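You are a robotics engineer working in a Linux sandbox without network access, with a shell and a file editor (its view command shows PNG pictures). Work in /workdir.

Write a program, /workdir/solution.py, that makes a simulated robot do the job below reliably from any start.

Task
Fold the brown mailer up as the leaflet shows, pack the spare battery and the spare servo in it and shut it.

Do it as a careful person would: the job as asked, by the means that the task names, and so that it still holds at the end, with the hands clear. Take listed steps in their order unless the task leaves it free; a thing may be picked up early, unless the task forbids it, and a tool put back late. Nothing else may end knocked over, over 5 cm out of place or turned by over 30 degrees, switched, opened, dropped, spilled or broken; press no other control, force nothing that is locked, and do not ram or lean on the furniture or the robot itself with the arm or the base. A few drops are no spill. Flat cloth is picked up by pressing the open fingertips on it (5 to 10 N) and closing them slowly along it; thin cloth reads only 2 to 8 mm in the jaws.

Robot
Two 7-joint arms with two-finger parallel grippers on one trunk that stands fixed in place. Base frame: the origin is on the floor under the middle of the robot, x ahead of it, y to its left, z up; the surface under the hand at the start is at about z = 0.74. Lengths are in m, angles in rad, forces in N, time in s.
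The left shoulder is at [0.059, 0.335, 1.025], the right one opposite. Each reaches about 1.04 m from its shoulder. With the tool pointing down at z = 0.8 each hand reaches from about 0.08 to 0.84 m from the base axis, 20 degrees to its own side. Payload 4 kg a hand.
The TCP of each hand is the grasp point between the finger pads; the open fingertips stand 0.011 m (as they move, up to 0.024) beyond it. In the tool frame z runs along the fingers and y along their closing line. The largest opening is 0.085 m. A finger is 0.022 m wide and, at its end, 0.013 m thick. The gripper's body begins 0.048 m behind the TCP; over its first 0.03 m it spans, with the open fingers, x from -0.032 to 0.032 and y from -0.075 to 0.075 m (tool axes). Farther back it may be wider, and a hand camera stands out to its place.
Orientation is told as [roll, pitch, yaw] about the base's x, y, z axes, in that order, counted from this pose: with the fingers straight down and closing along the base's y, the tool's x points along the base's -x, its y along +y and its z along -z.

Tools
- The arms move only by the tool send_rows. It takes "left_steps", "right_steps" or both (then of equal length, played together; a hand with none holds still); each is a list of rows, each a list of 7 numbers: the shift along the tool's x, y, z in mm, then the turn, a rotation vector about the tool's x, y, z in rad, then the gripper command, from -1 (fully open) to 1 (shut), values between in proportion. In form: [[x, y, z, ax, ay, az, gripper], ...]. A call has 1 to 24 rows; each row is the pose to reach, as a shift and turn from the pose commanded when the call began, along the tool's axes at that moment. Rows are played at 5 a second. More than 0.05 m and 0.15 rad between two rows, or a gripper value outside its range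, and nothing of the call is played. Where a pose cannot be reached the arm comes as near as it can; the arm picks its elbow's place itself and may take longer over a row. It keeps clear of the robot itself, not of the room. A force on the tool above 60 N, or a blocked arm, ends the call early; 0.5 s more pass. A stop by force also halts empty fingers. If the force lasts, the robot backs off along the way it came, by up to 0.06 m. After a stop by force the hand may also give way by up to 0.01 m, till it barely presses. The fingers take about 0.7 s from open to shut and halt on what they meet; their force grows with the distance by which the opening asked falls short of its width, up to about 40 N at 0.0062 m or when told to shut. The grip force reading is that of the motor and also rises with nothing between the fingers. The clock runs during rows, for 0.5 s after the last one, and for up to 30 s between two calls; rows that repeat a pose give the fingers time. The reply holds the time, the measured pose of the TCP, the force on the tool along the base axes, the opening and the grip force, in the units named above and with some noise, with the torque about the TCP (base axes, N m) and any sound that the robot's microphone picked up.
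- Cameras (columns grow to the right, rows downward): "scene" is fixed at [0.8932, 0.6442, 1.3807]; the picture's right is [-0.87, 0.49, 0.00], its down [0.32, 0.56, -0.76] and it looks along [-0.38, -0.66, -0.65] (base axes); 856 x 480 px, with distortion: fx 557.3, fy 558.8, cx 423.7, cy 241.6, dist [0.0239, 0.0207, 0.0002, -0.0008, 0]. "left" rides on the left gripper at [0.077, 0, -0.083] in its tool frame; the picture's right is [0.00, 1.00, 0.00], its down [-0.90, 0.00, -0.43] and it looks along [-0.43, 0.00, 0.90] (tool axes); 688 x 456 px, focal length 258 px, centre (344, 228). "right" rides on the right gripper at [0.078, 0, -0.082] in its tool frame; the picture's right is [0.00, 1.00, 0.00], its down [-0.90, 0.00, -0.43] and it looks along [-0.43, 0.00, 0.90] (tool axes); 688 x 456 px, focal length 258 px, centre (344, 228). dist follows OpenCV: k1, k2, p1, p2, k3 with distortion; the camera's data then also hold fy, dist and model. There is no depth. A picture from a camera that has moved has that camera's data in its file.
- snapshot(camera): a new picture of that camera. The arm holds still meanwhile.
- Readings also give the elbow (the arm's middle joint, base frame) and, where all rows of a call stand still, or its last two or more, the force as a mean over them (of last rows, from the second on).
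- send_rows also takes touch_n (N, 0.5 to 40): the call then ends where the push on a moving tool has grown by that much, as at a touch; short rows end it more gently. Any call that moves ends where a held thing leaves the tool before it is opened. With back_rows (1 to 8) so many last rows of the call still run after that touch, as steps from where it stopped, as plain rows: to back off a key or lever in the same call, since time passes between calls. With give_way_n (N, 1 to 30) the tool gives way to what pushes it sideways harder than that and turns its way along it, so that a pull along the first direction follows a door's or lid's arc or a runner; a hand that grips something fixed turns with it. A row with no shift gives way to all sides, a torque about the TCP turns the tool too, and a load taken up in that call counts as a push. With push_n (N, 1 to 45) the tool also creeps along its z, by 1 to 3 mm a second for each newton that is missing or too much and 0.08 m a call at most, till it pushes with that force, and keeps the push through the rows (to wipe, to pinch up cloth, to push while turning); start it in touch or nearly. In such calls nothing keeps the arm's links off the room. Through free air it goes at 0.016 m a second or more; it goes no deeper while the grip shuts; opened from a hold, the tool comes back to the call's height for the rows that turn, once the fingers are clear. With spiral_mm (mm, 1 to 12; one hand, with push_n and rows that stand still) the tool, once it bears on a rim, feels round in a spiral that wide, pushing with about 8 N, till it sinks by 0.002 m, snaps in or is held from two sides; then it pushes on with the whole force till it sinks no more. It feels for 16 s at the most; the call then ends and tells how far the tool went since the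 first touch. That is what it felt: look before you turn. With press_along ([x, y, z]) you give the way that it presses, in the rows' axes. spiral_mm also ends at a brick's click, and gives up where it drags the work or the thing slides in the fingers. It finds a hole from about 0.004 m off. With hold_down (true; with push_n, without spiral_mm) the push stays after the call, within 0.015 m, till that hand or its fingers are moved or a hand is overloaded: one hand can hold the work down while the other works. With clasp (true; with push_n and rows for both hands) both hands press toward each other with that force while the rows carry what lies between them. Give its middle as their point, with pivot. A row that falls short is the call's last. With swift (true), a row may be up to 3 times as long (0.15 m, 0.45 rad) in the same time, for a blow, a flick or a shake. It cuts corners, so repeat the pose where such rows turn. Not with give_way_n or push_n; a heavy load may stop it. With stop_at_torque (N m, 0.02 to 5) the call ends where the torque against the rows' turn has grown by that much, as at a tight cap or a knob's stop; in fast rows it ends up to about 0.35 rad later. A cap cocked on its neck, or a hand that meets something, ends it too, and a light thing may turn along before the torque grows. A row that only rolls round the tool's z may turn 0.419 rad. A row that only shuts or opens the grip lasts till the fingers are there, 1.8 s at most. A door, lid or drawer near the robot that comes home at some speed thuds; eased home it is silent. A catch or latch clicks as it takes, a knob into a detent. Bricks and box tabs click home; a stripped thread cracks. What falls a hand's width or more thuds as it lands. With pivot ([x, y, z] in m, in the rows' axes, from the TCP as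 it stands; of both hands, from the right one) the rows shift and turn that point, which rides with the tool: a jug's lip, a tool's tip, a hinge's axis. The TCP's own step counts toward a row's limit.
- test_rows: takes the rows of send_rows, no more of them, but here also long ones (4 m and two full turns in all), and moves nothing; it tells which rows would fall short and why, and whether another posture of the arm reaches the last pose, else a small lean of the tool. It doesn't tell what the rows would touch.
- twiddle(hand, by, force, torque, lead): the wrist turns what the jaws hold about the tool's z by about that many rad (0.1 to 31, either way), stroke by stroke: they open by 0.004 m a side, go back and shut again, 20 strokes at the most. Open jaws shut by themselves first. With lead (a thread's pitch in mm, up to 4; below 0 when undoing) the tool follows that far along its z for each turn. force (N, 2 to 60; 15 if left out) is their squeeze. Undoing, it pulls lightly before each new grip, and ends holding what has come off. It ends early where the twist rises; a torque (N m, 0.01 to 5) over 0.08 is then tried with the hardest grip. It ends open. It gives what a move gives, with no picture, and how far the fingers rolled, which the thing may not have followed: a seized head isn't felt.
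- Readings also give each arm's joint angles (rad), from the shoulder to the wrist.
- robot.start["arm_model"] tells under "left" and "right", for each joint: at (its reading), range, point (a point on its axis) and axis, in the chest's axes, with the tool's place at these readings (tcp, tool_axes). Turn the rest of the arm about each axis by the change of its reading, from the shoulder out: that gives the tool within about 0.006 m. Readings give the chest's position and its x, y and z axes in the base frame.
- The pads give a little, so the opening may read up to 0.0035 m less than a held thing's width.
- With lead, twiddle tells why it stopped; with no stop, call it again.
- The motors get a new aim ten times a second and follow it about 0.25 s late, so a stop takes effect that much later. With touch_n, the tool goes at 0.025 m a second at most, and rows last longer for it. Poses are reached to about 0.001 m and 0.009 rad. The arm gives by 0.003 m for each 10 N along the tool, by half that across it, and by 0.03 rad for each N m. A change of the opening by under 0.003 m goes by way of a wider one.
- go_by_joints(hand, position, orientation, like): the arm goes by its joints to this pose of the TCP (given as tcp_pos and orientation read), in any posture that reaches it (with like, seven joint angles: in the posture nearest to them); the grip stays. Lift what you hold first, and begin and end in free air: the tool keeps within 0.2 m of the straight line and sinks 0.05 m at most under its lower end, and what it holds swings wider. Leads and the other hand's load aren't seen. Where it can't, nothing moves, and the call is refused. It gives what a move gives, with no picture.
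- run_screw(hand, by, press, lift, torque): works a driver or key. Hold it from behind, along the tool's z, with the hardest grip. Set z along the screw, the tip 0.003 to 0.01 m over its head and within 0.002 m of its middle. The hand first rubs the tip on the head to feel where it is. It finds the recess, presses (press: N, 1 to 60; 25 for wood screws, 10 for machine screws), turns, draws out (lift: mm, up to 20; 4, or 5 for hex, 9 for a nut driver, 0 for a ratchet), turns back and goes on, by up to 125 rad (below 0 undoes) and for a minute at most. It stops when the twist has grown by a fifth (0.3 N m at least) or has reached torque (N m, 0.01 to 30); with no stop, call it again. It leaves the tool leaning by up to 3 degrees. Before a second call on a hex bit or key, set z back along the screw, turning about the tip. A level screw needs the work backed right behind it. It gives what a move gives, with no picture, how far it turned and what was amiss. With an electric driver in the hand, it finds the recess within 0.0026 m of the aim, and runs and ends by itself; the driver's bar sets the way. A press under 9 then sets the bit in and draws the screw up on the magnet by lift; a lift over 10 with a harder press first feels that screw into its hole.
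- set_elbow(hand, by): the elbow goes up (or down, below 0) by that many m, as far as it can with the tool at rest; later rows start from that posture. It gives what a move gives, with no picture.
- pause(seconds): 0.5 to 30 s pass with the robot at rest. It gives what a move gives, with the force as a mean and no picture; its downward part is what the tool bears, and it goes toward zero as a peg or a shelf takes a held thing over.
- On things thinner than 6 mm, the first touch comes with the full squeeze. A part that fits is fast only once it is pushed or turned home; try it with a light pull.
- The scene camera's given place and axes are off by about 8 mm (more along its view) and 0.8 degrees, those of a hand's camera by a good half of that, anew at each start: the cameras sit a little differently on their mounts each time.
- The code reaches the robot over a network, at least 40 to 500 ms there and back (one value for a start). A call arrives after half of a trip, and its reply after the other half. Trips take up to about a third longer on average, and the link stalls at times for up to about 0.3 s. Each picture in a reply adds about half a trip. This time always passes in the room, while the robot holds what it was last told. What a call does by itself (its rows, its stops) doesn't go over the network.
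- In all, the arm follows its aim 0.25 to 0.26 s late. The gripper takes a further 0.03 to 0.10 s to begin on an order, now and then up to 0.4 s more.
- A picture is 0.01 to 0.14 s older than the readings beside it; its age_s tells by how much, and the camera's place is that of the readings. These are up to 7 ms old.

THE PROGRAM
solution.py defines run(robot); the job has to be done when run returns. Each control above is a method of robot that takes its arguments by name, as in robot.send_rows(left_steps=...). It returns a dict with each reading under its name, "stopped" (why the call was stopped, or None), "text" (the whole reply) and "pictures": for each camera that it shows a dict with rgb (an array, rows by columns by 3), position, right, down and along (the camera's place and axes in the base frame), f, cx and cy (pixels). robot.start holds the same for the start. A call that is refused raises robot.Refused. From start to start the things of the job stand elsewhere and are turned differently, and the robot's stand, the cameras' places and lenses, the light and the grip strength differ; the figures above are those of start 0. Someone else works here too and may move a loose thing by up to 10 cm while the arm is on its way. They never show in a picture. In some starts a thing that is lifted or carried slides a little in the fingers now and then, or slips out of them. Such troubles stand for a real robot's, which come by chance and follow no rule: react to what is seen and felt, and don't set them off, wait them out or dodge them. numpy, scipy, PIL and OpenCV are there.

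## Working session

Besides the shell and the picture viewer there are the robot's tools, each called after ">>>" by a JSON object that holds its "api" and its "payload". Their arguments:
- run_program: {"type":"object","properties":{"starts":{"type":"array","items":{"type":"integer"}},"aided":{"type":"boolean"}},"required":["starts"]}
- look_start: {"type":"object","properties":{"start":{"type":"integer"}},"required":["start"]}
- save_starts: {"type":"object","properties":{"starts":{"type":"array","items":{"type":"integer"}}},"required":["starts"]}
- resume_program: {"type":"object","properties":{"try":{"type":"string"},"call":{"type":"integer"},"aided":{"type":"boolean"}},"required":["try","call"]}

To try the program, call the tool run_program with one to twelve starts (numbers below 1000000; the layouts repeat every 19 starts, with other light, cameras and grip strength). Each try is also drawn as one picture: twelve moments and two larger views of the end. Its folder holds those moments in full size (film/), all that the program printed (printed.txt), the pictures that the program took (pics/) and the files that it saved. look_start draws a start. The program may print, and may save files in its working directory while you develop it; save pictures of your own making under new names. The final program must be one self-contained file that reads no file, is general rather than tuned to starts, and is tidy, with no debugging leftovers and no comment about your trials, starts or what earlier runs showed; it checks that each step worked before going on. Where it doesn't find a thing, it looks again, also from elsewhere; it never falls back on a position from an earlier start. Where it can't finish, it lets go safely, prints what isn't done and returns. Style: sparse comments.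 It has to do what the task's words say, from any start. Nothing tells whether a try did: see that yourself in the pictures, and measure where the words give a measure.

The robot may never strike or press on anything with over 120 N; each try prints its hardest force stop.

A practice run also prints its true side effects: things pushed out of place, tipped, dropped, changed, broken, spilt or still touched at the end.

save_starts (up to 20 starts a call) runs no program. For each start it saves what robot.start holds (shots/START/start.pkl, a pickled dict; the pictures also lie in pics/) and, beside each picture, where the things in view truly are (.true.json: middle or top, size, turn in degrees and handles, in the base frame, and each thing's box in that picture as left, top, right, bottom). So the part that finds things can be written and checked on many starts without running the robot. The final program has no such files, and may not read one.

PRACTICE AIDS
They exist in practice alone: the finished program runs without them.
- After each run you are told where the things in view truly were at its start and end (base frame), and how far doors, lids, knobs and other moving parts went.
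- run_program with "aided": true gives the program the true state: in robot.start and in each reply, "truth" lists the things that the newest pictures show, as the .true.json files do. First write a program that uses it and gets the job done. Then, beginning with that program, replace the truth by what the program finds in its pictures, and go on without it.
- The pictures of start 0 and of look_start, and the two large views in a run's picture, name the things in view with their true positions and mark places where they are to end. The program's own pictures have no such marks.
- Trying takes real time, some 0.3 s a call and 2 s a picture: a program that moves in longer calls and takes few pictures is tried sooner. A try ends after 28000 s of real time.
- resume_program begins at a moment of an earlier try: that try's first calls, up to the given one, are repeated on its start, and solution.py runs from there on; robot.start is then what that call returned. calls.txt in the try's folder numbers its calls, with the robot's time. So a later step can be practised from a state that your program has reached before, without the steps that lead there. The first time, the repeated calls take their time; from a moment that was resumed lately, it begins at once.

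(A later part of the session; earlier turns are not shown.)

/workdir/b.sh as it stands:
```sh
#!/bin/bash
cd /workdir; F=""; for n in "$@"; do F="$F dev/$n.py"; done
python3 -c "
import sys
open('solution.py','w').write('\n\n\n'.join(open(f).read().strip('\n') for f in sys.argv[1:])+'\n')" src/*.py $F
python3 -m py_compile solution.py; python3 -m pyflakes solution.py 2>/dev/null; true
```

```bash
cd /workdir && wc -l src/* && cat src/h_job.py
```

```text
  170 src/a_geometry.py
  200 src/b_arms.py
  116 src/c_blank.py
  283 src/d_sight.py
  128 src/e_table.py
  109 src/f_poses.py
  187 src/g_bench.py
  524 src/h_job.py
 1717 total
class Job(Bench):
    # Pairs of opposite edges to clasp: on the flat blank, and once its back stands.
    CLASPS = [[((117, 68), (-117, 68)), ((28, 236), (28, -98.5))], [((189, 24), (-189, 24))]]
    # Spots beside the blank that the fingers need.
    FLAT_ROOM = [(-140, 68, 0), (140, 68, 0), (0, 265, 0), (0, -125, 0)]
    SIDE_ROOM = [(s * x, y, 0) for s in SIDES for x, y in ((225, -26), (215, 0), (215, 24), (150, 75), (150, -75))]

    def lay_out(self):
        self.survey()
        self.places = self.table.work_places(self.arms)

    def sight(self, s, item):
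        """Looks at the item from near by, and aslant if glare hides it. Returns a grasp and the item's offset."""
        spot, heading, looks = self.items[item], 180 - s * 80, []
        near = bool(self.angles) and norm(spot - self.frame.to_base((0, 50, 0))) < 240
        for turn, aside in (0, -45), (180, 45), (0, 45):
            hovers = [put(spot + (200 if near else 110) * Z + aside * hand(a)[:, 0], hand(a), 70)
                      for a in heading + turn + s * V(0, 50, -50, 100)]
            self.arms.reach({s: min(hovers, key=self.table.crowding), -s: self.arms.rest(-s)},
                            self.z + (230 if self.angles else 35))
            looks.append(find_grip(self.view(s), item, spot))
            score, grip, offset = max(looks, key=lambda look: look[0])
            if not .1 < score < .72:
                break
        check(score > .42, f'the {item} has moved')
        self.items[item] = grip.to_base((0, offset, 12))
        ways = sorted([(grip, offset), (grip.moved(0, 0, 180), -offset)],
                      key=lambda way: abs(wrap(way[0].yaw - 90 - heading)))
        cramped = any(0 < norm(p - self.items[item]) < 72 for p in self.items.values())
        gap = ITEMS[item].width + (11 if cramped else 22)
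        grasps = [(way.pose(opened(put((0, 0, 5.5), hand(-90, lean, -8)), gap)), offset)
                  for lean in (0, 12, -12) for way, offset in ways]
        costs = [max(self.table.crowding(pose), 1) + near * max(8 - self.room_at(pose), 0) for pose, _ in grasps]
        return grasps[np.argmin(costs)]

    def pick(self, s, item, pose):
        self.arms.reach({s: withdrawn(pose, 120)})
        self.holding[s] = pose[2]
        check(not self.arms.play({s: [withdrawn(pose, 22)]}), f'the hand met something over the {item}')
        check(not self.arms.play({s: [pose]}, step=5, touch_n=5), f'a finger came down on the {item}')
        self.arms.play({s: [opened(pose, gap) for gap in (ITEMS[item].width + 6, ITEMS[item].width, 0, 0)]})
        check(self.arms.gap(s) > 10, f'the {item} was not gripped')
        self.carried = s, item, self.arms.aim[s]
        self.arms.play({s: [withdrawn(self.arms.aim[s], d) for d in (5, 25)]})

    def put_down(self, s, item, pose):
        """Lowers the held item till it rests, opens a little and draws back."""
        self.arms.play({s: [shifted(pose, 0, 0, 14)]})
        self.carried = None
        check(self.arms.gap(s) > 10, f'the {item} slipped out')
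        self.holding[s] = gap = self.arms.gap(s) + 10
        self.arms.play({s: [shifted(pose, 0, 0, -1)]}, step=3, touch_n=4)
        self.arms.play({s: [withdrawn(opened(self.arms.aim[s], gap), d) for d in (0, 0, 0, 6, 20, 75)]})
        del self.holding[s]

    def set_down(self, s, item, pose):
        self.arms.reach({s: shifted(pose, 0, 0, 25)}, self.z + (254 if self.angles else 60))
        self.put_down(s, item, pose)

    def clear_way(self, taken):
        """Sets aside an item that lies in the area taken, if there is one."""
        room = self.table.distance(~taken)
        for item, spot in sorted(self.items.items(), key=lambda entry: -abs(entry[1][1])):
            if self.table.at(room, spot) < 38:
                others = [p for other, p in self.items.items() if other != item]
                s, place = self.table.parking(taken, spot, others, self.arms)
                pose, _ = self.sight(s, item)
                if self.table.at(room, place) < self.table.at(room, self.items[item]) + 12:
                    continue
                self.pick(s, item, pose)
                turns = [rot(Z, a) for a in (0, 45, -45, 90, -90, 135, -135, 180)]
                poses = [(place + R @ (pose[0] - self.items[item]), R @ pose[1], 0) for R in turns]
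                self.set_down(s, item, min(poses, key=self.table.crowding))
                return True
        return False

    def herd(self, stage):
        """Clears the way and slides the blank, stroke by stroke, to the place for this stage."""
        goal, filling = self.places[stage], BLANK.filling({}, 8)
        near_half = np.vstack([filling[filling[:, 1] < 100], self.SIDE_ROOM])
        outline = near_half if stage else np.vstack([filling, self.FLAT_ROOM])
        for _ in range(9):
            self.find_items(self.overview())
            route = self.table.route(self.frame, goal, outline)
            later = [] if stage else self.table.route(goal, self.places[1], near_half)
            taken = self.table.mask([f.to_base(outline) for f in route] + [f.to_base(near_half) for f in later])
            if self.clear_way(self.table.grown(taken, 6)):
                continue
            if self.frame.apart(goal) >= 8:
                route, clasp = max((self.clasp(route, ends) for ends in self.CLASPS[stage]), key=lambda c: len(c[0]))
                self.slide(route, clasp, 80 + 70 * stage)
            if self.frame.apart(goal) < 8:
                return
        raise Failed('the mailer did not get to its place')

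    def clasp(self, route, ends):
        """As much of the route as the hands can follow at these two edges, and their poses there."""
        right, left = sorted((V(*end, 0) for end in ends), key=lambda end: self.frame.to_base(end)[1])
        spot, out = {RIGHT: right, LEFT: left}, {s: s * unit(right - left) for s in SIDES}

        def within_reach(frame):
            tips = {s: frame.to_base(spot[s] + 11 * out[s] + 24 * Z) for s in SIDES}
            return (frame.R @ out[LEFT])[1] > cosd(58) and all(
                250 < self.arms.stretch(s, tip) < 715 and tip[0] > 190 for s, tip in tips.items())

        route = list(itertools.takewhile(within_reach, route))

        def pose(s, play, z):
            middle = route[len(route) // 2]
            ahead = middle.R.T @ (middle.to_base(spot[s]) - self.arms.shoulder[s])
            return put(spot[s] + (11 + play) * out[s] + z * Z, hand(bearing(out[s] * np.sign(out[s] @ ahead))))

        return route, pose

    def slide(self, route, clasp, top):
        """Takes the blank between two fingertips and moves it along the route."""
        check(len(route) > 1, 'the mailer is out of reach')
        self.arrive({s: clasp(s, 9, 45) for s in SIDES}, top)
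        close = (7, 15), (7, 4), (7, 0), (3, -.5), (0, -.5), (-2, -.5), (-2, -.5)
        stopped = self.arms.play({s: [self.frame.pose(clasp(s, *key)) for key in close]
                                  + [f.pose(clasp(s, *close[-1])) for f in route[1:] + route[-1:]] for s in SIDES})
        check(not stopped, f'the hands were stopped while sliding the mailer ({stopped})')
        self.frame, leave = route[-1], ((0, 0), (4, 1), (6, 10), (6, 90))
        self.arms.play({s: [self.frame.pose(clasp(s, *key)) for key in leave] for s in SIDES})
        self.look()

    def pry(self, s, hinge, out, length, R, overlap, limit):
        """Lifts a flat flap by friction on its cut edge, so that it stays a little bent."""
        def pose(a, inset, z):
            return put(V(*hinge, z) + (length - inset) * swung(out, a) + 11 * out, R)

        self.reach({s: pose(0, -5, 14)})
        push = (-5, 4), (-5, .5), (-2, 0), (0, -1), (3, -2), (.7 * overlap, -3), (overlap, -3.5), (overlap, -3.5)
        self.move(s, [pose(0, *key) for key in push])
        self.move(s, [pose(a, overlap, min(a, 30) / 10 - 3.5) for a in (2, 4, 6, *sweep(9, limit, 4), limit)])
        away = pose(limit - 5, -10, 0)
        self.move(s, [pose(limit, overlap / 2, 0), pose(limit, -2, 0), away, shifted(away, *20 * out + 25 * Z)])

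    def first_hand(self):
        return LEFT if self.places[0].origin[1] < 0 else RIGHT

    def raise_front(self):
        s, R = self.first_hand(), hand(90)

        def pose(a):
            return under(V(s * 36, -46.5, 1.5), -Y, a, 52, R)

        self.doubt = {'front': (0, 100)} if self.angles else {}
        if self.frame.apart(self.places[0]) > 20:
            self.herd(0)
        self.hold_flat(-s, (-s * 28, 28), hand(135, -20, 26, s), 35, (0, -5), put((-s * 28, -125, 70), R), 120)
        self.look(unsure=self.doubt)
        self.doubt = {'front': (0, 100)}
        if self.angle('front')[0] < 14:
            self.pry(s, (-s * 28, -46.5), -Y, 52, R, 9, 55)
            self.look(unsure={'front': (0, 46)})
            check(self.angles['front'] > 12, 'the front wall did not lift')
        path = [pose(a) for a in (*sweep(self.angles['front'], 150, 10), 150)]
        self.move(s, [shifted(path[0], 0, y, z) for y, z in ((-22, 10), (-20, 0), (-8, 0))] + path)
        self.arms.wait(8)
        self.move(s, [pose(a) for a in (140, 128, 116, *sweep(104, 70, 6))])
        self.arms.lift(s)
        self.let_go()
        self.angles.update({'front': 86, ('front ear', RIGHT): -10, ('front ear', LEFT): -10})
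        self.look(unsure={'front': (0, 110)})
        check(self.angles['front'] > 76, 'the front wall did not stay up')

    def raise_back(self):
        s, self.doubt = -self.first_hand(), {'back': (0, 100), 'tuck': (0, 80)}
        back, tuck = self.angle('back', 'tuck')
        if back > 50:
            return
        if back < 15 and self.frame.apart(self.places[0]) > 25:
            self.herd(0)
        if back < 15 and tuck < 35:
            self.bend_tuck(s)
        ready = shifted(back_grip(s, back, 56), 0, 11, 60)
        self.hold_flat(-s, (-s * 160, 0), hand(90, 28, 0, -s), 30, (0, 0), ready, 140)
        self.look()
        self.holding[s] = 56
        close = (11, 56), (6, 42), (2, 28), (0, 14), (0, 0), (0, 0), (0, 0)
        self.move(s, [shifted(back_grip(s, back, gap), 0, y, 0) for y, gap in close])
        self.move(s, [back_grip(s, a) for a in sweep(back + 4, 137, 6)])
        self.arms.wait(6)
        self.move(s, [back_grip(s, a) for a in sweep(130, 80, 8)] + [back_grip(s, 80, gap) for gap in (20, 40, 60, 60)]
                  + [shifted(back_grip(s, 80, 60), 0, 0, 60)])
        del self.holding[s]
        self.let_go()
        self.angles.update(back=78, lid=1, tuck=6)
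        self.overview({'back': (0, 100)})
        check(self.angles['back'] > 50, 'the back wall did not stay up')

    def bend_tuck(self, s):
        """Stands the tuck up, to give the fingers something to take the back by."""
        R, hinge, ready = hand(-90, -5, 0, -s), V(s * 15, 189.1, 1.5), put((s * 30, 260, 120), hand(-90))
        self.reach({s: shifted(ready, s * 30, -5, 40)}, 150)
        self.hold_flat(-s, (-s * 25, 155), hand(-62, 15, -30, -s), 30, (0, 4), ready, 150)
        self.look()
        if self.angle('tuck')[0] < 14:
            self.pry(s, hinge[:2], Y, 47, hand(-90), 9, 48)
            self.look(unsure={'tuck': (0, 46)})
            check(self.angles['tuck'] > 10, 'the tuck did not lift')
        up = [under(hinge, Y, a, 47, R) for a in (*sweep(self.angles['tuck'], 105, 9), 105)]
        down = [under(hinge, Y, a, 47, R) for a in sweep(95, 45, 10)]
        self.move(s, [shifted(up[0], 0, y, z) for y, z in ((14, 10), (12, 0), (5, 0))] + up)
        self.move(s, down + [shifted(down[-1], 0, 10, z) for z in (10, 60)])
        self.look(unsure={'tuck': (0, 80)})
        self.let_go(by=100)
        check(self.angles['tuck'] > 32, 'the tuck did not stay up')

    def fold_ear(self, s, end):
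        wall = 'back' if end > 0 else 'front'
        ear = wall + ' ear', s
        self.doubt = {'back': (45, 95), ear: (-30, 120)}
        self.hold_front(-s, ear_view(s), self.places[1])

        def pose(a):
            return ear_pose(s, end, self.angles[wall], a)

        start = np.clip(self.angle(ear)[0], -25, 40)
        behind = shifted(pose(start), 0, end * 8, 0)
        self.reach({s: shifted(behind, s * 45, 0, 45)})
        self.move(s, [shifted(behind, s * 25, 0, 5), behind] + [pose(a) for a in (*sweep(start, 160, 12), 160)])
        self.arms.wait(5)
        self.move(s, [pose(a) for a in sweep(150, 80, 8)]
                  + [shifted(pose(75), s * x, 0, z) for x, z in ((10, 0), (45, 40), (55, 70))])
        self.angles[ear] = 90
        self.look(unsure=self.doubt)
        check(self.angles[ear] > 70, f'the {NAME[s]} {ear[0]} did not stay in')

    def roll_side(self, s):
        outer, ears = ('outer', s), {(wall + ' ear', s): (40, 120) for wall in ('front', 'back')}
        self.doubt = {'back': (45, 95), outer: (0, 96), ('inner', s): (0, 100)}
        self.hold_front(-s, ear_view(s), self.places[1])
        if self.angle(outer)[0] < 30:
            self.look(unsure=ears)
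            for end, a in zip((-1, 1), self.angle(*ears)):
                if a < 83:
                    self.fold_ear(s, end)
            self.raise_side(s)
        if self.angles[outer] < 80 or self.angles['top', s] < 30:
            self.iron(s)
        if self.angles['back'] < 78:
            self.hold_back(-s)
        self.lock(s)

    def raise_side(self, s):
        outer, top, inner = ('outer', s), ('top', s), ('inner', s)
        self.doubt = {'back': (45, 95), outer: (0, 96), inner: (0, 100)}
        self.angles[top] = 0
        self.arms.bear(-s, 22)
        if self.angle(inner)[0] < 16:
            self.arrive({s: put((s * 205, -26, 80), hand(180, 0, 0, s))})
            self.pry(s, (s * 133, -26), s * X, 55.3, hand(180, 0, 0, s), 8, 61)
            self.look(unsure={inner: (0, 50)})
            check(self.angles[inner] > 12, f'the {NAME[s]} side did not lift')
        o, i = self.angle(outer, inner)
        keys = [(o, 0, i, 15, 15), (o + 3, 4, i + 15, 17, 17), (o + 22, 7, i + 17, 18, 20), (60, 7, i + 17, 17, 16),
                (93, 10, i + 17, 15, 12), (92, 15, 95, 14, 12)]
        path = [side_pose(s, *key) for key in keyed(keys, 7)]
        self.reach({s: shifted(path[0], s * 15, 0, 30)})
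        self.move(s, [shifted(path[0], s * x, 0, 0) for x in (15, 5)] + path)
        self.arms.wait(1)
        leave = (0, 12), (5, 26), (15, 42), (35, 58), (65, 66), (95, 60)
        self.move(s, [shifted(path[-1], s * x, 0, z) for x, z in leave])
        self.angles[top] = 3
        self.look(unsure={outer: (10, 70), inner: (20, 90)})
        check(self.angles[outer] > 30, f'the {NAME[s]} side did not stay up')

    def iron(self, s):
        """Creases the top strip, which is too narrow to fold along with the inner wall."""
        o, t, i = self.angle(('outer', s), ('top', s), ('inner', s))
        path = [side_pose(s, *key) for key in keyed([(o, t, i, 45, 30), (90, t + 3, i + 3, 45, 30)], 8)]
        keys = (10, 30, 5), (20, 30, 12), (35, 28, 18), (55, 20, 22), (75, 8, 26), (92, 0, 30)
        self.reach({s: shifted(path[0], s * 15, 0, 0)})
        self.move(s, path + [iron_pose(s, *key) for key in keys for _ in range(3)])
        self.arms.wait(6)
        leave = (0, 2), (4, 10), (12, 22), (20, 40), (20, 55)
        self.move(s, [shifted(iron_pose(s, 90, 0, 0), s * x, 0, z) for x, z in leave])
        self.angles['top', s] = 52
        self.look(unsure={'back': (45, 95)})

    def hold_back(self, s):
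        """Holds the back wall upright by its ear, so that the other ear lies wholly inside the side wall."""
        self.let_go(s)
        self.arrive({s: ear_grip(s, self.angles['back'], 28, 50)})
        back = self.angles['back']
        self.holding[s] = 26
        self.move(s, [ear_grip(s, back, gap) for gap in (28, 28, 0, 0)])
        self.move(s, [shifted(ear_grip(s, a, 0), 0, 0, -3) for a in (*sweep(back, 88, 5), 88)])
        self.angles['back'] = 88
        self.look(unsure={'back': (45, 95)})
        check(self.angles['back'] > 80, 'the back wall did not come upright')

    def lock(self, s):
        """Swings the inner wall down between the open fingers and drags its tab into the slot."""
        outer, top, inner = ('outer', s), ('top', s), ('inner', s)
        keys = [(45, 44, 32, 44), (70, 44, 27, 44), (91, 45, 18, 40), (91, 37, 10, 38), (91, 30, 4, 32),
                (91, 26, 0, 24), (91, 27, 0, 20), (91, 28, 0, 16), (91, 29, 0, 12), (91, 31, 0, 8), (91, 31, 0, 4)]
        path = [straddle(s, *key) for key in keyed(keys[2 * (self.angles[outer] > 80):], 7)]
        self.reach({s: shifted(path[0], s * 10, 0, 55)})
        self.holding[s], self.arms.heard = 30, ''
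        self.move(s, [shifted(path[0], s * x, 0, z) for x, z in ((5, 25), (3, 10))] + path)
        for height in 25, 19, 13, 7, 1:
            if 'click' not in self.arms.heard:
                self.move(s, [straddle(s, 91, height, 0, 4)])
        self.let_go(s)
        self.angles.update({outer: 90, top: 85, inner: 94})
        self.look(unsure={outer: (20, 96), inner: (50, 110)})
        if self.angles[outer] > 80:
            seat = put((s * 74, 0, 61), hand(270, 0, -10, s))
            self.move(s, [shifted(seat, 0, 0, z) for z in (25, 12, 3, 0)])
            self.arms.bear(s, 35)
            self.arms.lift(s)
        else:
            self.angles[top] = 52
        self.let_go()
        check('click' in self.arms.heard, f'the tab of the {NAME[s]} side did not click home')
        self.angles.update({outer: 90, top: 90, inner: 90})

    def settle(self):
        """Takes the box to the place where both hands can get at its lid."""
        if self.frame.apart(self.places[2]) > 25:
            self.hold_front(LEFT, put((170, -40, 130), hand(0, 10)), self.places[2])
            self.let_go()

    def pack(self, item):
        self.settle()
        if not self.peer_in(item):
            self.find_items(self.overview())
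        if item in self.packed:
            return
        s = self.nearer_hand(self.items[item])
        grasp, offset = self.sight(s, item)
        if self.room_at(grasp) < 4 and not self.in_box(item):
            away = self.frame.moved(*80 * unit((self.frame.origin - self.items[item])[:2]))
            self.hold_front(-s, put((s * 230, -40, 200), hand(90)), away)
            self.let_go()
            grasp, offset = self.sight(s, item)
        if self.room_at(grasp) > 0:
            self.pick(s, item, grasp)
            self.stow(s, item, offset)
        else:
            check(self.in_box(item), f'there is no room to grip the {item}')
            self.drag(item)
        self.peer_in(item)
        check(item in self.packed, f'the {item} does not lie well in the box')

    def stow(self, s, item, offset):
        """Carries the held item round the lid and lays it in the free half of the box."""
        x, y, _ = self.frame.from_base(self.items[item])
        slot = -np.sign(sum(self.packed.values()) or s)
        pose = put((slot * 27, 8 - offset, 12.5), hand(-90, -slot * 12, -8))
        above = withdrawn(pose, 70)
        if y > 40:
            x = np.copysign(max(abs(x), 200), x)
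            self.arms.reach({s: (self.frame.to_base((x, y, above[0][2])), *self.arms.aim[s][1:])})
        self.reach({s: shifted(above, np.clip(x, -200, 200) - above[0][0], -10, 0)})
        check(self.arms.gap(s) > 10, f'the {item} slipped out')
        self.look(-s)
        self.items[item] = self.frame.to_base((slot * 27, 8, 15))
        self.reach({s: above})
        self.put_down(s, item, self.frame.pose(pose))

    def drag(self, item):
        """Draws an item away from the walls of the box by a fingertip on its top."""
        x, y, _ = self.frame.from_base(self.items[item])
        s = RIGHT if x > 0 else LEFT
        start = put((np.clip(x, -46, 46), np.clip(y, -22, 20), 12), hand(-90, -x / 6, -8))
        self.reach({s: withdrawn(start, 70), -s: put((-s * 220, -40, 150), hand(0, 15, 0, -s))}, 180)
        self.holding[s] = None
        check(self.arms.play({s: [self.frame.pose(start)]}, step=3, touch_n=3), f'the {item} was not felt')
        way = self.frame.R @ V(np.clip(x, -25, 25) - x, 8 - y, 0)
        self.arms.play({s: [shifted(self.arms.aim[s], *way)] * 3}, step=3, push_n=4)
        self.items[item] = self.items[item] + way
        self.let_go()

    def in_box(self, item):
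        return (abs(self.frame.from_base(self.items[item])[:2]) < (78, 50)).all()

    def peer_in(self, item):
        """Whether the item is in the box. It counts as packed if it leaves room for the wings and the tuck."""
        if not self.in_box(item):
            return False
        s = min(SIDES, key=lambda s: norm(self.arms.aim[s][0] - self.frame.origin))
        self.arms.reach({s: self.frame.pose(put((-s * 55, -15, 175), hand(0, 0, 0, s))), -s: self.arms.rest(-s)})
        view = self.view(s)
        self.locate([view], {})
        points = find_packed(view, item, self.frame)
        if len(points) < 100:
            return False
        self.items[item] = self.frame.to_base(points.mean(0))
        if abs(points[:, 0]).max() < 60 and points[:, 1].min() > -32:
            self.packed[item] = points[:, 0].mean()
        return True

    def fold_wing(self, s):
        self.doubt = {('wing', s): (0, 120)}
        self.settle()
        self.hold_rim(-s, shifted(wing_pose(s, *self.angle('back', 'lid'), 0), s * 60, 10, 20))
        back, lid = self.angle('back', 'lid')
        start, inward = wing_pose(s, back, lid, 0), lid_axes(back, lid)[2]
        keys = [(back, lid, 0), (back + 1, 8, 12), (back + 1, 12, 40), (back + 1, 9, 75), (back, 4, 100),
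                (back, 0, 130), (back, 0, 163)]
        self.move(s, [shifted(start, s * 60, 10, 0)] + [shifted(start, *s * x * X - 10 * inward) for x in (30, 0)]
                  + [wing_pose(s, *key) for key in keyed(keys, 8)])
        self.arms.wait(6)
        path = [wing_pose(s, back, 0, a) for a in (152, 140, 128, 116, 108, 101, 95, 89, 83, 77, 70)]
        self.move(s, path + [shifted(path[-1], s * 50, 0, 20)])
        self.angles['wing', s] = 95
        self.reach({s: put((s * 100, -110, 200), hand(180, 0, 0, s), 85)})
        self.look(unsure=self.doubt)
        check(self.angles['wing', s] > 84, f'the {NAME[s]} wing did not stay in')

    def fold_tuck(self):
        self.doubt = {'tuck': (0, 90)}
        self.settle()
        self.hold_rim(LEFT, tuck_grip(*self.angle('back', 'lid', 'tuck'), 40, 90))
        back, lid, tuck = self.angle('back', 'lid', 'tuck')

        def grip(a, gap=0, away=0):
            return tuck_grip(back, lid, a, gap, away)

        self.holding[RIGHT] = 40
        self.move(RIGHT, [grip(tuck, 40, 55)] + [grip(tuck, gap) for gap in (40, 20, 0, 0)]
                  + [grip(a) for a in sweep(tuck, 100, 7)])
        self.arms.wait(3)
        self.move(RIGHT, [grip(a) for a in sweep(93, 62, 7)] + [grip(55, gap) for gap in (16, 32, 32)]
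                  + [grip(55, 32, 90)])
        del self.holding[RIGHT]
        self.angles['tuck'] = 53
        self.inspect(RIGHT, unsure=self.doubt)
        check(self.angles['tuck'] > 35, 'the tuck did not stay bent')

    def shut_lid(self):
        """Tips the lid with the rear finger while the front one bends the tuck in past the front wall."""
        self.doubt = {'lid': (0, 100), 'tuck': (30, 100)}
        self.settle()
        self.hold_rim(LEFT, put((130, 0, 260), hand(180, 20), 80))
        back, lid = self.angle('back', 'lid')
        keys = [(back + lid, 15, 0, 80), (115, 20, -6, 80)] if back + lid < 115 else [(back + lid, 25, -14, 80)]
        keys += [(145, 25, -14, 80), (145, 25, -13, 56)]
        keys += [corner_key(*key) for key in ((144, 75), (143, 95), (143, 133), (143, 133), (151, 133), (158, 118))]
        keys += [(158, 25, 15, 48), (170, 28, 5, 52), (184, 30, 0, 56)]
        path = [corner_pose(back, *key) for pair in zip(keys, keys[1:]) for key in keyed(pair, 6)]
        self.reach({RIGHT: shifted(path[0], 0, 8, 70)})
        self.move(RIGHT, [shifted(path[0], 0, 8, 0)] + path)
        self.arms.wait(8)
        self.move(RIGHT, [shifted(path[-1], 0, 0, z) for z in (3, 6, 9, 12, 16, 24, 40, 80)])
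        self.angles.update(front=86, back=90, lid=91, tuck=88)
        self.check_lid()

    def square_up(self):
        """Pushes the back and the front wall upright, as the tuck's spring spreads them."""
        for end in 1, -1:
            path = [against(V(26, end * 46.5, 1.5), end * Y, a, 52, 14, hand(180, 20)) for a in sweep(76, 97, 3)]
            above = shifted(path[0], 0, end * 5, 100)
            self.hold_rim(LEFT, above)
            self.move(RIGHT, [shifted(above, 0, 0, -70)] + path + path[::-1] + [above])
        self.angles.update(front=90, back=90)
        self.check_lid()

    def check_lid(self):
        self.let_go()
        self.arms.wait(3)
        self.inspect(*SIDES, unsure={'lid': (0, 102)})
        check(sum(self.angle('back', 'lid')) > 168, 'the lid did not stay shut')

    def release(self):
        """Puts back what is being carried and frees both hands."""
        for s in SIDES:
            self.arms.sync(s)
        carried, self.carried = self.carried, None
        if carried and self.arms.gap(carried[0]) > 10:
            self.set_down(*carried)
        for s in SIDES:
            self.holding.setdefault(s, None)
        self.let_go()
        self.rise(230)

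    def stages(self):
        return [('finding the things', self.lay_out),
                ('raising the front wall', self.raise_front),
                ('raising the back wall', self.raise_back),
                ('moving the mailer back', self.herd, 1),
                *[(f'folding the {NAME[s]} {wall} ear', self.fold_ear, s, end)
                  for s in SIDES for wall, end in (('front', -1), ('back', 1))],
                *[(f'rolling the {NAME[s]} side', self.roll_side, s) for s in (LEFT, RIGHT)],
                *[(f'packing the {item}', self.pack, item) for item in ITEMS],
                ('folding the left wing', self.fold_wing, LEFT),
                ('folding the tuck', self.fold_tuck),
                ('folding the right wing', self.fold_wing, RIGHT),
                ('shutting the lid', self.shut_lid),
                ('squaring the box', self.square_up)]

    def attempt(self, name, stage, *args):
        """Runs a stage; after a mishap it lets go, finds the mailer again and tries anew."""
        self.doubt = {}
        for tries in range(6):
            try:
                if tries:
                    self.release()
                if tries and self.table:
                    self.overview(self.doubt)
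                for s in SIDES:
                    if s not in self.holding and self.arms.flipped(s):
                        self.arms.unwind(s)
                stage(*args)
                return True
            except (Failed, ValueError, cv2.error, self.arms.robot.Refused) as trouble:
                print(f'{name}: {trouble}')
        return False


def run(robot):
    job = Job(robot)
    stages = job.stages()
    while stages and job.attempt(*stages[0]):
        stages.pop(0)
    if stages:
        job.attempt('letting go', job.release)
        print('Not done: ' + ', '.join(stage[0] for stage in stages))
    else:
        print('The mailer is folded, packed and shut.')
```

```bash
cd /workdir && ./b.sh && awk 'length>120' solution.py | head; grep -n "on purpose\|truth\|STOP_AT\|OVERRIDE\|open(\|imwrite\|pickle" solution.py; wc -l solution.py; cp solution.py tmp/cand_081.py; mkdir -p tmp/src_081 && cp src/* tmp/src_081/; (timeout 500 python tmp/fake.py 076_start208 2>&1 | tail -8)
```

```text
1721 solution.py
  pick battery [ 335.8 -232.7  769.3] heading 93 crowding 0.0
  parked battery [ 407.8 -260.7  769.3] crowding 0.0
  pick battery [ 405.8 -258.   769.3] heading 127 crowding 0.0
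  pick servo [ 338.  -317.3  769.3] heading 127 crowding 0.0
076_start208 left 0 rows 4061.5 cpu 27
```

>>> {"api": "run_program", "payload": {"starts": [400,401,402,403,404,405,416,417,418,419]}}

```text
start 400: the program ran to its end; ended at 926 s after 396 calls; force stops 0; side effects: none; picture: runs/081_start400/film.png
truly, at the start (base frame, m): brown mailer middle [0.347, 0.021, 0.741], turned -122.0 degrees; spare battery middle [0.392, -0.21, 0.748], turned -49.0 degrees; brown mailer inside top [0.35, 0.019, 0.743], turned -122.0 degrees; spare servo middle [0.307, -0.292, 0.749], turned -175.0 degrees; brown mailer left lid wing middle [0.515, 0.017, 0.741], turned to 0.0 degrees (shut 90.0, open 0.0); brown mailer left back ear middle [0.458, 0.063, 0.741], turned to 0.0 degrees (shut 90.0, open 0.0); mailer leaflet middle [0.739, -0.023, 0.873], turned -87.0 degrees; brown mailer left inner wall middle [0.434, 0.16, 0.741], turned to -0.0 degrees (shut 90.0, open 0.0); brown mailer left wall top middle [0.419, 0.135, 0.741], turned to -0.0 degrees (shut 90.0, open 0.0); brown mailer left outer wall middle [0.403, 0.11, 0.741], turned to -0.0 degrees (shut 90.0, open 0.0); brown mailer lid middle [0.469, -0.056, 0.741], turned to -0.0 degrees (shut 90.0, open 0.0); brown mailer back wall middle [0.409, -0.018, 0.741], turned to -0.0 degrees (shut 90.0, open 0.0); brown mailer tuck flap middle [0.526, -0.092, 0.741], turned to -0.0 degrees (shut 90.0, open 0.0); red plug middle [0.584, -0.453, 0.746], turned 0.0 degrees; brown mailer left front ear middle [0.337, 0.14, 0.741], turned to -0.0 degrees (shut 90.0, open 0.0); yellow plug middle [0.643, -0.451, 0.746], turned 0.0 degrees
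truly, at the end (base frame, m): brown mailer left wall top middle [0.459, 0.095, 0.794], turned to 94.0 degrees (shut 90.0, open 0.0); brown mailer right wall top middle [0.465, -0.055, 0.794], turned to 93.9 degrees (shut 90.0, open 0.0); brown mailer left outer wall middle [0.459, 0.098, 0.768], turned to 89.5 degrees (shut 90.0, open 0.0); brown mailer right outer wall middle [0.465, -0.059, 0.768], turned to 89.5 degrees (shut 90.0, open 0.0); brown mailer left lid wing middle [0.461, 0.085, 0.774], turned to 95.6 degrees (shut 90.0, open 0.0); brown mailer left inner wall middle [0.459, 0.091, 0.768], turned to 85.2 degrees (shut 90.0, open 0.0); brown mailer right lid wing middle [0.466, -0.045, 0.774], turned to 95.2 degrees (shut 90.0, open 0.0); brown mailer right inner wall middle [0.465, -0.051, 0.768], turned to 85.3 degrees (shut 90.0, open 0.0); brown mailer lid middle [0.462, 0.02, 0.793], turned to 90.8 degrees (shut 90.0, open 0.0); brown mailer front wall middle [0.415, 0.018, 0.768], turned to 89.0 degrees (shut 90.0, open 0.0); brown mailer tuck flap middle [0.418, 0.018, 0.768], turned to 88.7 degrees (shut 90.0, open 0.0); brown mailer back wall middle [0.508, 0.022, 0.768], turned to 91.4 degrees (shut 90.0, open 0.0); plug-in relay middle [0.348, 0.467, 0.755], turned -97.0 degrees; push-on knob middle [0.278, 0.467, 0.748], turned -94.0 degrees; mailer leaflet middle [0.739, -0.023, 0.873], turned -87.0 degrees; plug-in relay middle [0.348, 0.532, 0.755], turned -93.0 degrees
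truly, parts that move: brown mailer left lid wing turns from 90 (shut) to 0 (open) degrees: 0 at the start, 0 to 162.2 on the way, 95.6 at the end; brown mailer left back ear turns from 90 (shut) to 0 (open) degrees: 0 at the start, 0 to 159 on the way, 89.4 at the end; brown mailer left inner wall turns from 90 (shut) to 0 (open) degrees: -0 at the start, -0 to 110.1 on the way, 85.2 at the end; brown mailer left wall top turns from 90 (shut) to 0 (open) degrees: -0 at the start, -0 to 94.7 on the way, 94 at the end; brown mailer left outer wall turns from 90 (shut) to 0 (open) degrees: -0 at the start, -0.2 to 90.8 on the way, 89.5 at the end; brown mailer lid turns from 90 (shut) to 0 (open) degrees: -0 at the start, -4.2 to 91.5 on the way, 90.8 at the end; brown mailer back wall turns from 90 (shut) to 0 (open) degrees: -0 at the start, -0 to 133.9 on the way, 91.4 at the end; brown mailer tuck flap turns from 90 (shut) to 0 (open) degrees: -0 at the start, -33.8 to 104.2 on the way, 88.7 at the end
The mailer is folded, packed and shut.

start 401: the program ran to its end; ended at 880 s after 414 calls; force stops 0; side effects: none; picture: runs/081_start401/film.png
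truly, at the start (base frame, m): brown mailer middle [0.291, 0.025, 0.741], turned -73.0 degrees; spare battery middle [0.325, -0.21, 0.748], turned -3.0 degrees; brown mailer inside top [0.295, 0.026, 0.743], turned -73.0 degrees; spare servo middle [0.483, -0.144, 0.749], turned -50.0 degrees; red plug middle [0.584, -0.403, 0.746], turned 0.0 degrees; mailer leaflet middle [0.705, 0.079, 0.873], turned -75.0 degrees; yellow plug middle [0.643, -0.401, 0.746], turned 0.0 degrees; brown mailer tuck flap middle [0.495, 0.085, 0.741], turned to -0.0 degrees (shut 90.0, open 0.0); brown mailer left lid wing middle [0.406, 0.148, 0.741], turned to 0.0 degrees (shut 90.0, open 0.0); blue plug middle [0.703, -0.401, 0.746], turned 0.0 degrees; brown mailer lid middle [0.43, 0.066, 0.741], turned to -0.0 degrees (shut 90.0, open 0.0); brown mailer right lid wing middle [0.454, -0.017, 0.741], turned to 0.0 degrees (shut 90.0, open 0.0); brown mailer left back ear middle [0.333, 0.136, 0.741], turned to 0.0 degrees (shut 90.0, open 0.0); brown mailer back wall middle [0.362, 0.045, 0.741], turned to -0.0 degrees (shut 90.0, open 0.0); brown mailer right back ear middle [0.387, -0.046, 0.741], turned to 0.0 degrees (shut 90.0, open 0.0); brown mailer left outer wall middle [0.262, 0.125, 0.741], turned to -0.0 degrees (shut 90.0, open 0.0)
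truly, at the end (base frame, m): brown mailer left wall top middle [0.462, 0.096, 0.794], turned to 94.0 degrees (shut 90.0, open 0.0); brown mailer right wall top middle [0.463, -0.055, 0.794], turned to 93.8 degrees (shut 90.0, open 0.0); brown mailer left outer wall middle [0.462, 0.099, 0.768], turned to 89.5 degrees (shut 90.0, open 0.0); brown mailer right outer wall middle [0.463, -0.058, 0.768], turned to 89.5 degrees (shut 90.0, open 0.0); brown mailer left lid wing middle [0.463, 0.086, 0.774], turned to 95.6 degrees (shut 90.0, open 0.0); brown mailer left inner wall middle [0.462, 0.092, 0.768], turned to 85.2 degrees (shut 90.0, open 0.0); brown mailer right lid wing middle [0.464, -0.045, 0.774], turned to 95.8 degrees (shut 90.0, open 0.0); brown mailer right inner wall middle [0.463, -0.051, 0.768], turned to 85.5 degrees (shut 90.0, open 0.0); brown mailer lid middle [0.463, 0.02, 0.793], turned to 90.9 degrees (shut 90.0, open 0.0); brown mailer front wall middle [0.416, 0.02, 0.768], turned to 89.0 degrees (shut 90.0, open 0.0); brown mailer tuck flap middle [0.419, 0.02, 0.768], turned to 88.7 degrees (shut 90.0, open 0.0); brown mailer back wall middle [0.509, 0.021, 0.768], turned to 91.4 degrees (shut 90.0, open 0.0); mailer leaflet middle [0.705, 0.079, 0.873], turned -75.0 degrees; plug-in relay middle [0.348, 0.517, 0.755], turned -97.0 degrees; red plug middle [0.584, -0.403, 0.746], turned 0.0 degrees; push-on knob middle [0.278, 0.517, 0.748], turned -94.0 degrees
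truly, parts that move: brown mailer tuck flap turns from 90 (shut) to 0 (open) degrees: -0 at the start, -33.8 to 103.8 on the way, 88.7 at the end; brown mailer left lid wing turns from 90 (shut) to 0 (open) degrees: 0 at the start, 0 to 162.5 on the way, 95.6 at the end; brown mailer lid turns from 90 (shut) to 0 (open) degrees: -0 at the start, -4 to 91.5 on the way, 90.9 at the end; brown mailer right lid wing turns from 90 (shut) to 0 (open) degrees: 0 at the start, 0 to 163.4 on the way, 95.8 at the end; brown mailer left back ear turns from 90 (shut) to 0 (open) degrees: 0 at the start, -0.4 to 156.3 on the way, 89.4 at the end; brown mailer back wall turns from 90 (shut) to 0 (open) degrees: -0 at the start, -0.1 to 133.8 on the way, 91.4 at the end; brown mailer right back ear turns from 90 (shut) to 0 (open) degrees: 0 at the start, 0 to 155.7 on the way, 89.4 at the end; brown mailer left outer wall turns from 90 (shut) to 0 (open) degrees: -0 at the start, -0.2 to 90.7 on the way, 89.5 at the end
The mailer is folded, packed and shut.

start 402: the program ran to its end; ended at 912 s after 420 calls; force stops 0; side effects: none; picture: runs/081_start402/film.png
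truly, at the start (base frame, m): brown mailer middle [0.369, 0.219, 0.741], turned -114.0 degrees; spare battery middle [0.471, 0.016, 0.748], turned -103.0 degrees; brown mailer inside top [0.372, 0.218, 0.743], turned -114.0 degrees; spare servo middle [0.285, -0.054, 0.749], turned -134.0 degrees; brown mailer left inner wall middle [0.435, 0.369, 0.741], turned to -0.0 degrees (shut 90.0, open 0.0); brown mailer left wall top middle [0.424, 0.342, 0.741], turned to -0.0 degrees (shut 90.0, open 0.0); mailer leaflet middle [0.675, 0.263, 0.873], turned -71.0 degrees; brown mailer left outer wall middle [0.411, 0.315, 0.741], turned to -0.0 degrees (shut 90.0, open 0.0); brown mailer left back ear middle [0.473, 0.277, 0.741], turned to 0.0 degrees (shut 90.0, open 0.0); plug-in relay middle [0.348, 0.617, 0.755], turned -97.0 degrees; brown mailer left front ear middle [0.342, 0.335, 0.741], turned to -0.0 degrees (shut 90.0, open 0.0); brown mailer left lid wing middle [0.536, 0.239, 0.741], turned to 0.0 degrees (shut 90.0, open 0.0); plug-in relay middle [0.348, 0.682, 0.755], turned -93.0 degrees; brown mailer right lid wing middle [0.466, 0.082, 0.741], turned to 0.0 degrees (shut 90.0, open 0.0); brown mailer back wall middle [0.436, 0.19, 0.741], turned to -0.0 degrees (shut 90.0, open 0.0); brown mailer right back ear middle [0.395, 0.104, 0.741], turned to 0.0 degrees (shut 90.0, open 0.0)
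truly, at the end (base frame, m): brown mailer middle [0.455, 0.019, 0.741], turned -90.0 degrees; brown mailer left wall top middle [0.455, 0.094, 0.794], turned to 94.0 degrees (shut 90.0, open 0.0); brown mailer right wall top middle [0.455, -0.056, 0.794], turned to 94.0 degrees (shut 90.0, open 0.0); brown mailer left outer wall middle [0.455, 0.097, 0.768], turned to 89.5 degrees (shut 90.0, open 0.0); brown mailer left lid wing middle [0.456, 0.084, 0.774], turned to 96.0 degrees (shut 90.0, open 0.0); brown mailer left inner wall middle [0.455, 0.09, 0.768], turned to 85.2 degrees (shut 90.0, open 0.0); brown mailer right outer wall middle [0.455, -0.06, 0.768], turned to 89.5 degrees (shut 90.0, open 0.0); brown mailer right lid wing middle [0.456, -0.046, 0.774], turned to 95.7 degrees (shut 90.0, open 0.0); brown mailer right inner wall middle [0.455, -0.053, 0.768], turned to 85.2 degrees (shut 90.0, open 0.0); brown mailer lid middle [0.455, 0.019, 0.792], turned to 91.2 degrees (shut 90.0, open 0.0); brown mailer front wall middle [0.408, 0.019, 0.768], turned to 89.0 degrees (shut 90.0, open 0.0); brown mailer back wall middle [0.501, 0.019, 0.768], turned to 91.4 degrees (shut 90.0, open 0.0); mailer leaflet middle [0.675, 0.263, 0.873], turned -71.0 degrees; red plug middle [0.584, -0.303, 0.746], turned 0.0 degrees; yellow plug middle [0.643, -0.301, 0.746], turned 0.0 degrees; blue plug middle [0.703, -0.301, 0.746], turned 0.0 degrees
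truly, parts that move: brown mailer left inner wall turns from 90 (shut) to 0 (open) degrees: -0 at the start, -0 to 110.3 on the way, 85.2 at the end; brown mailer left wall top turns from 90 (shut) to 0 (open) degrees: -0 at the start, -0 to 94.3 on the way, 94 at the end; brown mailer left outer wall turns from 90 (shut) to 0 (open) degrees: -0 at the start, -0.2 to 90.7 on the way, 89.5 at the end; brown mailer left back ear turns from 90 (shut) to 0 (open) degrees: 0 at the start, -0.1 to 159 on the way, 89.4 at the end; brown mailer left front ear turns from 90 (shut) to 0 (open) degrees: -0 at the start, -22.8 to 164.8 on the way, 89.4 at the end; brown mailer left lid wing turns from 90 (shut) to 0 (open) degrees: 0 at the start, 0 to 163.1 on the way, 96 at the end; brown mailer right lid wing turns from 90 (shut) to 0 (open) degrees: 0 at the start, 0 to 162.9 on the way, 95.7 at the end; brown mailer back wall turns from 90 (shut) to 0 (open) degrees: -0 at the start, -0 to 134.2 on the way, 91.4 at the end
The mailer is folded, packed and shut.

start 403: the program ran to its end; ended at 873 s after 421 calls; force stops 0; side effects: none; picture: runs/081_start403/film.png
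truly, at the start (base frame, m): brown mailer middle [0.303, 0.11, 0.741], turned -65.0 degrees; spare battery middle [0.462, -0.087, 0.748], turned -65.0 degrees; brown mailer inside top [0.306, 0.112, 0.743], turned -65.0 degrees; spare servo middle [0.471, -0.178, 0.749], turned -15.0 degrees; brown mailer tuck flap middle [0.494, 0.201, 0.741], turned to -0.0 degrees (shut 90.0, open 0.0); brown mailer lid middle [0.433, 0.172, 0.741], turned to -0.0 degrees (shut 90.0, open 0.0); brown mailer right lid wing middle [0.47, 0.094, 0.741], turned to 0.0 degrees (shut 90.0, open 0.0); mailer leaflet middle [0.736, 0.175, 0.873], turned -79.0 degrees; brown mailer left lid wing middle [0.397, 0.249, 0.741], turned to 0.0 degrees (shut 90.0, open 0.0); brown mailer back wall middle [0.369, 0.141, 0.741], turned to -0.0 degrees (shut 90.0, open 0.0); brown mailer right back ear middle [0.408, 0.055, 0.741], turned to 0.0 degrees (shut 90.0, open 0.0); brown mailer left back ear middle [0.327, 0.226, 0.741], turned to 0.0 degrees (shut 90.0, open 0.0); red plug middle [0.584, -0.303, 0.746], turned 0.0 degrees; brown mailer right outer wall middle [0.348, 0.015, 0.741], turned to -0.0 degrees (shut 90.0, open 0.0); brown mailer left outer wall middle [0.258, 0.205, 0.741], turned to -0.0 degrees (shut 90.0, open 0.0); brown mailer right wall top middle [0.36, -0.012, 0.741], turned to -0.0 degrees (shut 90.0, open 0.0)
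truly, at the end (base frame, m): brown mailer middle [0.462, 0.02, 0.741], turned -88.0 degrees; brown mailer left wall top middle [0.46, 0.095, 0.794], turned to 94.0 degrees (shut 90.0, open 0.0); brown mailer right wall top middle [0.465, -0.055, 0.794], turned to 94.0 degrees (shut 90.0, open 0.0); brown mailer left outer wall middle [0.459, 0.099, 0.768], turned to 89.5 degrees (shut 90.0, open 0.0); brown mailer left lid wing middle [0.461, 0.085, 0.774], turned to 95.6 degrees (shut 90.0, open 0.0); brown mailer left inner wall middle [0.46, 0.091, 0.768], turned to 85.2 degrees (shut 90.0, open 0.0); brown mailer right outer wall middle [0.465, -0.058, 0.768], turned to 89.5 degrees (shut 90.0, open 0.0); brown mailer right lid wing middle [0.465, -0.045, 0.774], turned to 95.5 degrees (shut 90.0, open 0.0); brown mailer right inner wall middle [0.465, -0.051, 0.768], turned to 85.2 degrees (shut 90.0, open 0.0); brown mailer lid middle [0.462, 0.02, 0.792], turned to 91.2 degrees (shut 90.0, open 0.0); brown mailer front wall middle [0.415, 0.018, 0.768], turned to 89.0 degrees (shut 90.0, open 0.0); brown mailer back wall middle [0.508, 0.022, 0.768], turned to 91.4 degrees (shut 90.0, open 0.0); red plug middle [0.584, -0.303, 0.746], turned 0.0 degrees; yellow plug middle [0.643, -0.301, 0.746], turned 0.0 degrees; mailer leaflet middle [0.736, 0.175, 0.873], turned -79.0 degrees; blue plug middle [0.703, -0.301, 0.746], turned 0.0 degrees
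truly, parts that move: brown mailer tuck flap turns from 90 (shut) to 0 (open) degrees: -0 at the start, -34 to 104.6 on the way, 88.3 at the end; brown mailer lid turns from 90 (shut) to 0 (open) degrees: -0 at the start, -2.4 to 91.5 on the way, 91.2 at the end; brown mailer right lid wing turns from 90 (shut) to 0 (open) degrees: 0 at the start, 0 to 162.1 on the way, 95.5 at the end; brown mailer left lid wing turns from 90 (shut) to 0 (open) degrees: 0 at the start, 0 to 162.4 on the way, 95.6 at the end; brown mailer back wall turns from 90 (shut) to 0 (open) degrees: -0 at the start, -0 to 134 on the way, 91.4 at the end; brown mailer right back ear turns from 90 (shut) to 0 (open) degrees: 0 at the start, 0 to 154.7 on the way, 89.4 at the end; brown mailer left back ear turns from 90 (shut) to 0 (open) degrees: 0 at the start, -0.1 to 159.1 on the way, 89.4 at the end; brown mailer right outer wall turns from 90 (shut) to 0 (open) degrees: -0 at the start, -3.8 to 90.5 on the way, 89.5 at the end
The mailer is folded, packed and shut.

start 404: the program ran to its end; ended at 1037 s after 459 calls; force stops 0; side effects: none; picture: runs/081_start404/film.png
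truly, at the start (base frame, m): brown mailer middle [0.46, 0.119, 0.741], turned 46.0 degrees; spare battery middle [0.513, -0.066, 0.748], turned -126.0 degrees; brown mailer inside top [0.457, 0.122, 0.743], turned 46.0 degrees; spare servo middle [0.374, -0.11, 0.749], turned -179.0 degrees; brown mailer right back ear middle [0.475, 0.237, 0.741], turned to 0.0 degrees (shut 90.0, open 0.0); brown mailer right outer wall middle [0.533, 0.194, 0.741], turned to -0.0 degrees (shut 90.0, open 0.0); brown mailer right wall top middle [0.554, 0.216, 0.741], turned to -0.0 degrees (shut 90.0, open 0.0); brown mailer right lid wing middle [0.416, 0.281, 0.741], turned to 0.0 degrees (shut 90.0, open 0.0); brown mailer right inner wall middle [0.574, 0.236, 0.741], turned to -0.0 degrees (shut 90.0, open 0.0); brown mailer back wall middle [0.407, 0.17, 0.741], turned to -0.0 degrees (shut 90.0, open 0.0); brown mailer lid middle [0.356, 0.22, 0.741], turned to -0.0 degrees (shut 90.0, open 0.0); brown mailer right front ear middle [0.577, 0.137, 0.741], turned to -0.0 degrees (shut 90.0, open 0.0); red plug middle [0.684, -0.353, 0.746], turned 0.0 degrees; brown mailer left front ear middle [0.445, 0.001, 0.741], turned to -0.0 degrees (shut 90.0, open 0.0); brown mailer tuck flap middle [0.308, 0.267, 0.741], turned to -0.0 degrees (shut 90.0, open 0.0); brown mailer front wall middle [0.512, 0.068, 0.741], turned to 0.0 degrees (shut 90.0, open 0.0)
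truly, at the end (base frame, m): brown mailer middle [0.456, 0.019, 0.741], turned -88.0 degrees; brown mailer left wall top middle [0.453, 0.095, 0.794], turned to 94.0 degrees (shut 90.0, open 0.0); brown mailer right wall top middle [0.458, -0.056, 0.794], turned to 93.9 degrees (shut 90.0, open 0.0); brown mailer left outer wall middle [0.453, 0.098, 0.768], turned to 89.5 degrees (shut 90.0, open 0.0); brown mailer left lid wing middle [0.455, 0.085, 0.774], turned to 95.2 degrees (shut 90.0, open 0.0); brown mailer right outer wall middle [0.458, -0.059, 0.768], turned to 89.5 degrees (shut 90.0, open 0.0); brown mailer left inner wall middle [0.453, 0.091, 0.768], turned to 85.2 degrees (shut 90.0, open 0.0); brown mailer right lid wing middle [0.459, -0.046, 0.774], turned to 93.6 degrees (shut 90.0, open 0.0); brown mailer right inner wall middle [0.458, -0.052, 0.768], turned to 85.3 degrees (shut 90.0, open 0.0); brown mailer lid middle [0.456, 0.019, 0.793], turned to 90.9 degrees (shut 90.0, open 0.0); brown mailer front wall middle [0.409, 0.018, 0.768], turned to 89.0 degrees (shut 90.0, open 0.0); brown mailer tuck flap middle [0.412, 0.018, 0.768], turned to 88.6 degrees (shut 90.0, open 0.0); brown mailer back wall middle [0.502, 0.021, 0.768], turned to 91.4 degrees (shut 90.0, open 0.0); red plug middle [0.684, -0.353, 0.746], turned 0.0 degrees; push-on knob middle [0.378, 0.567, 0.748], turned -94.0 degrees; plug-in relay middle [0.448, 0.567, 0.755], turned -97.0 degrees
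truly, parts that move: brown mailer right back ear turns from 90 (shut) to 0 (open) degrees: 0 at the start, 0 to 155.9 on the way, 89.4 at the end; brown mailer right outer wall turns from 90 (shut) to 0 (open) degrees: -0 at the start, -1.8 to 90.5 on the way, 89.5 at the end; brown mailer right wall top turns from 90 (shut) to 0 (open) degrees: -0 at the start, -0.3 to 98 on the way, 93.9 at the end; brown mailer right lid wing turns from 90 (shut) to 0 (open) degrees: 0 at the start, 0 to 160.1 on the way, 93.6 at the end; brown mailer right inner wall turns from 90 (shut) to 0 (open) degrees: -0 at the start, -0 to 109.6 on the way, 85.3 at the end; brown mailer back wall turns from 90 (shut) to 0 (open) degrees: -0 at the start, -0 to 133.8 on the way, 91.4 at the end; brown mailer lid turns from 90 (shut) to 0 (open) degrees: -0 at the start, -2.5 to 91.5 on the way, 90.9 at the end; brown mailer right front ear turns from 90 (shut) to 0 (open) degrees: -0 at the start, -21.8 to 165.1 on the way, 89.4 at the end
raising the front wall: the battery slipped out
The mailer is folded, packed and shut.

start 405: the program ran to its end; ended at 871 s after 402 calls; force stops 0; side effects: none; picture: runs/081_start405/film.png
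truly, at the start (base frame, m): brown mailer middle [0.426, 0.159, 0.741], turned -62.0 degrees; spare battery middle [0.36, -0.058, 0.748], turned 124.0 degrees; brown mailer inside top [0.429, 0.16, 0.743], turned -62.0 degrees; spare servo middle [0.626, -0.128, 0.749], turned -160.0 degrees; brown mailer right inner wall middle [0.503, 0.014, 0.741], turned to -0.0 degrees (shut 90.0, open 0.0); brown mailer back wall middle [0.49, 0.193, 0.741], turned to -0.0 degrees (shut 90.0, open 0.0); brown mailer left back ear middle [0.444, 0.276, 0.741], turned to 0.0 degrees (shut 90.0, open 0.0); brown mailer right wall top middle [0.489, 0.04, 0.741], turned to -0.0 degrees (shut 90.0, open 0.0); brown mailer right front ear middle [0.407, 0.041, 0.741], turned to -0.0 degrees (shut 90.0, open 0.0); brown mailer lid middle [0.553, 0.227, 0.741], turned to -0.0 degrees (shut 90.0, open 0.0); brown mailer left lid wing middle [0.512, 0.303, 0.741], turned to 0.0 degrees (shut 90.0, open 0.0); brown mailer right outer wall middle [0.475, 0.066, 0.741], turned to -0.0 degrees (shut 90.0, open 0.0); brown mailer left outer wall middle [0.376, 0.251, 0.741], turned to -0.0 degrees (shut 90.0, open 0.0); brown mailer tuck flap middle [0.612, 0.259, 0.741], turned to -0.0 degrees (shut 90.0, open 0.0); brown mailer left wall top middle [0.362, 0.277, 0.741], turned to -0.0 degrees (shut 90.0, open 0.0); brown mailer right lid wing middle [0.594, 0.151, 0.741], turned to 0.0 degrees (shut 90.0, open 0.0)
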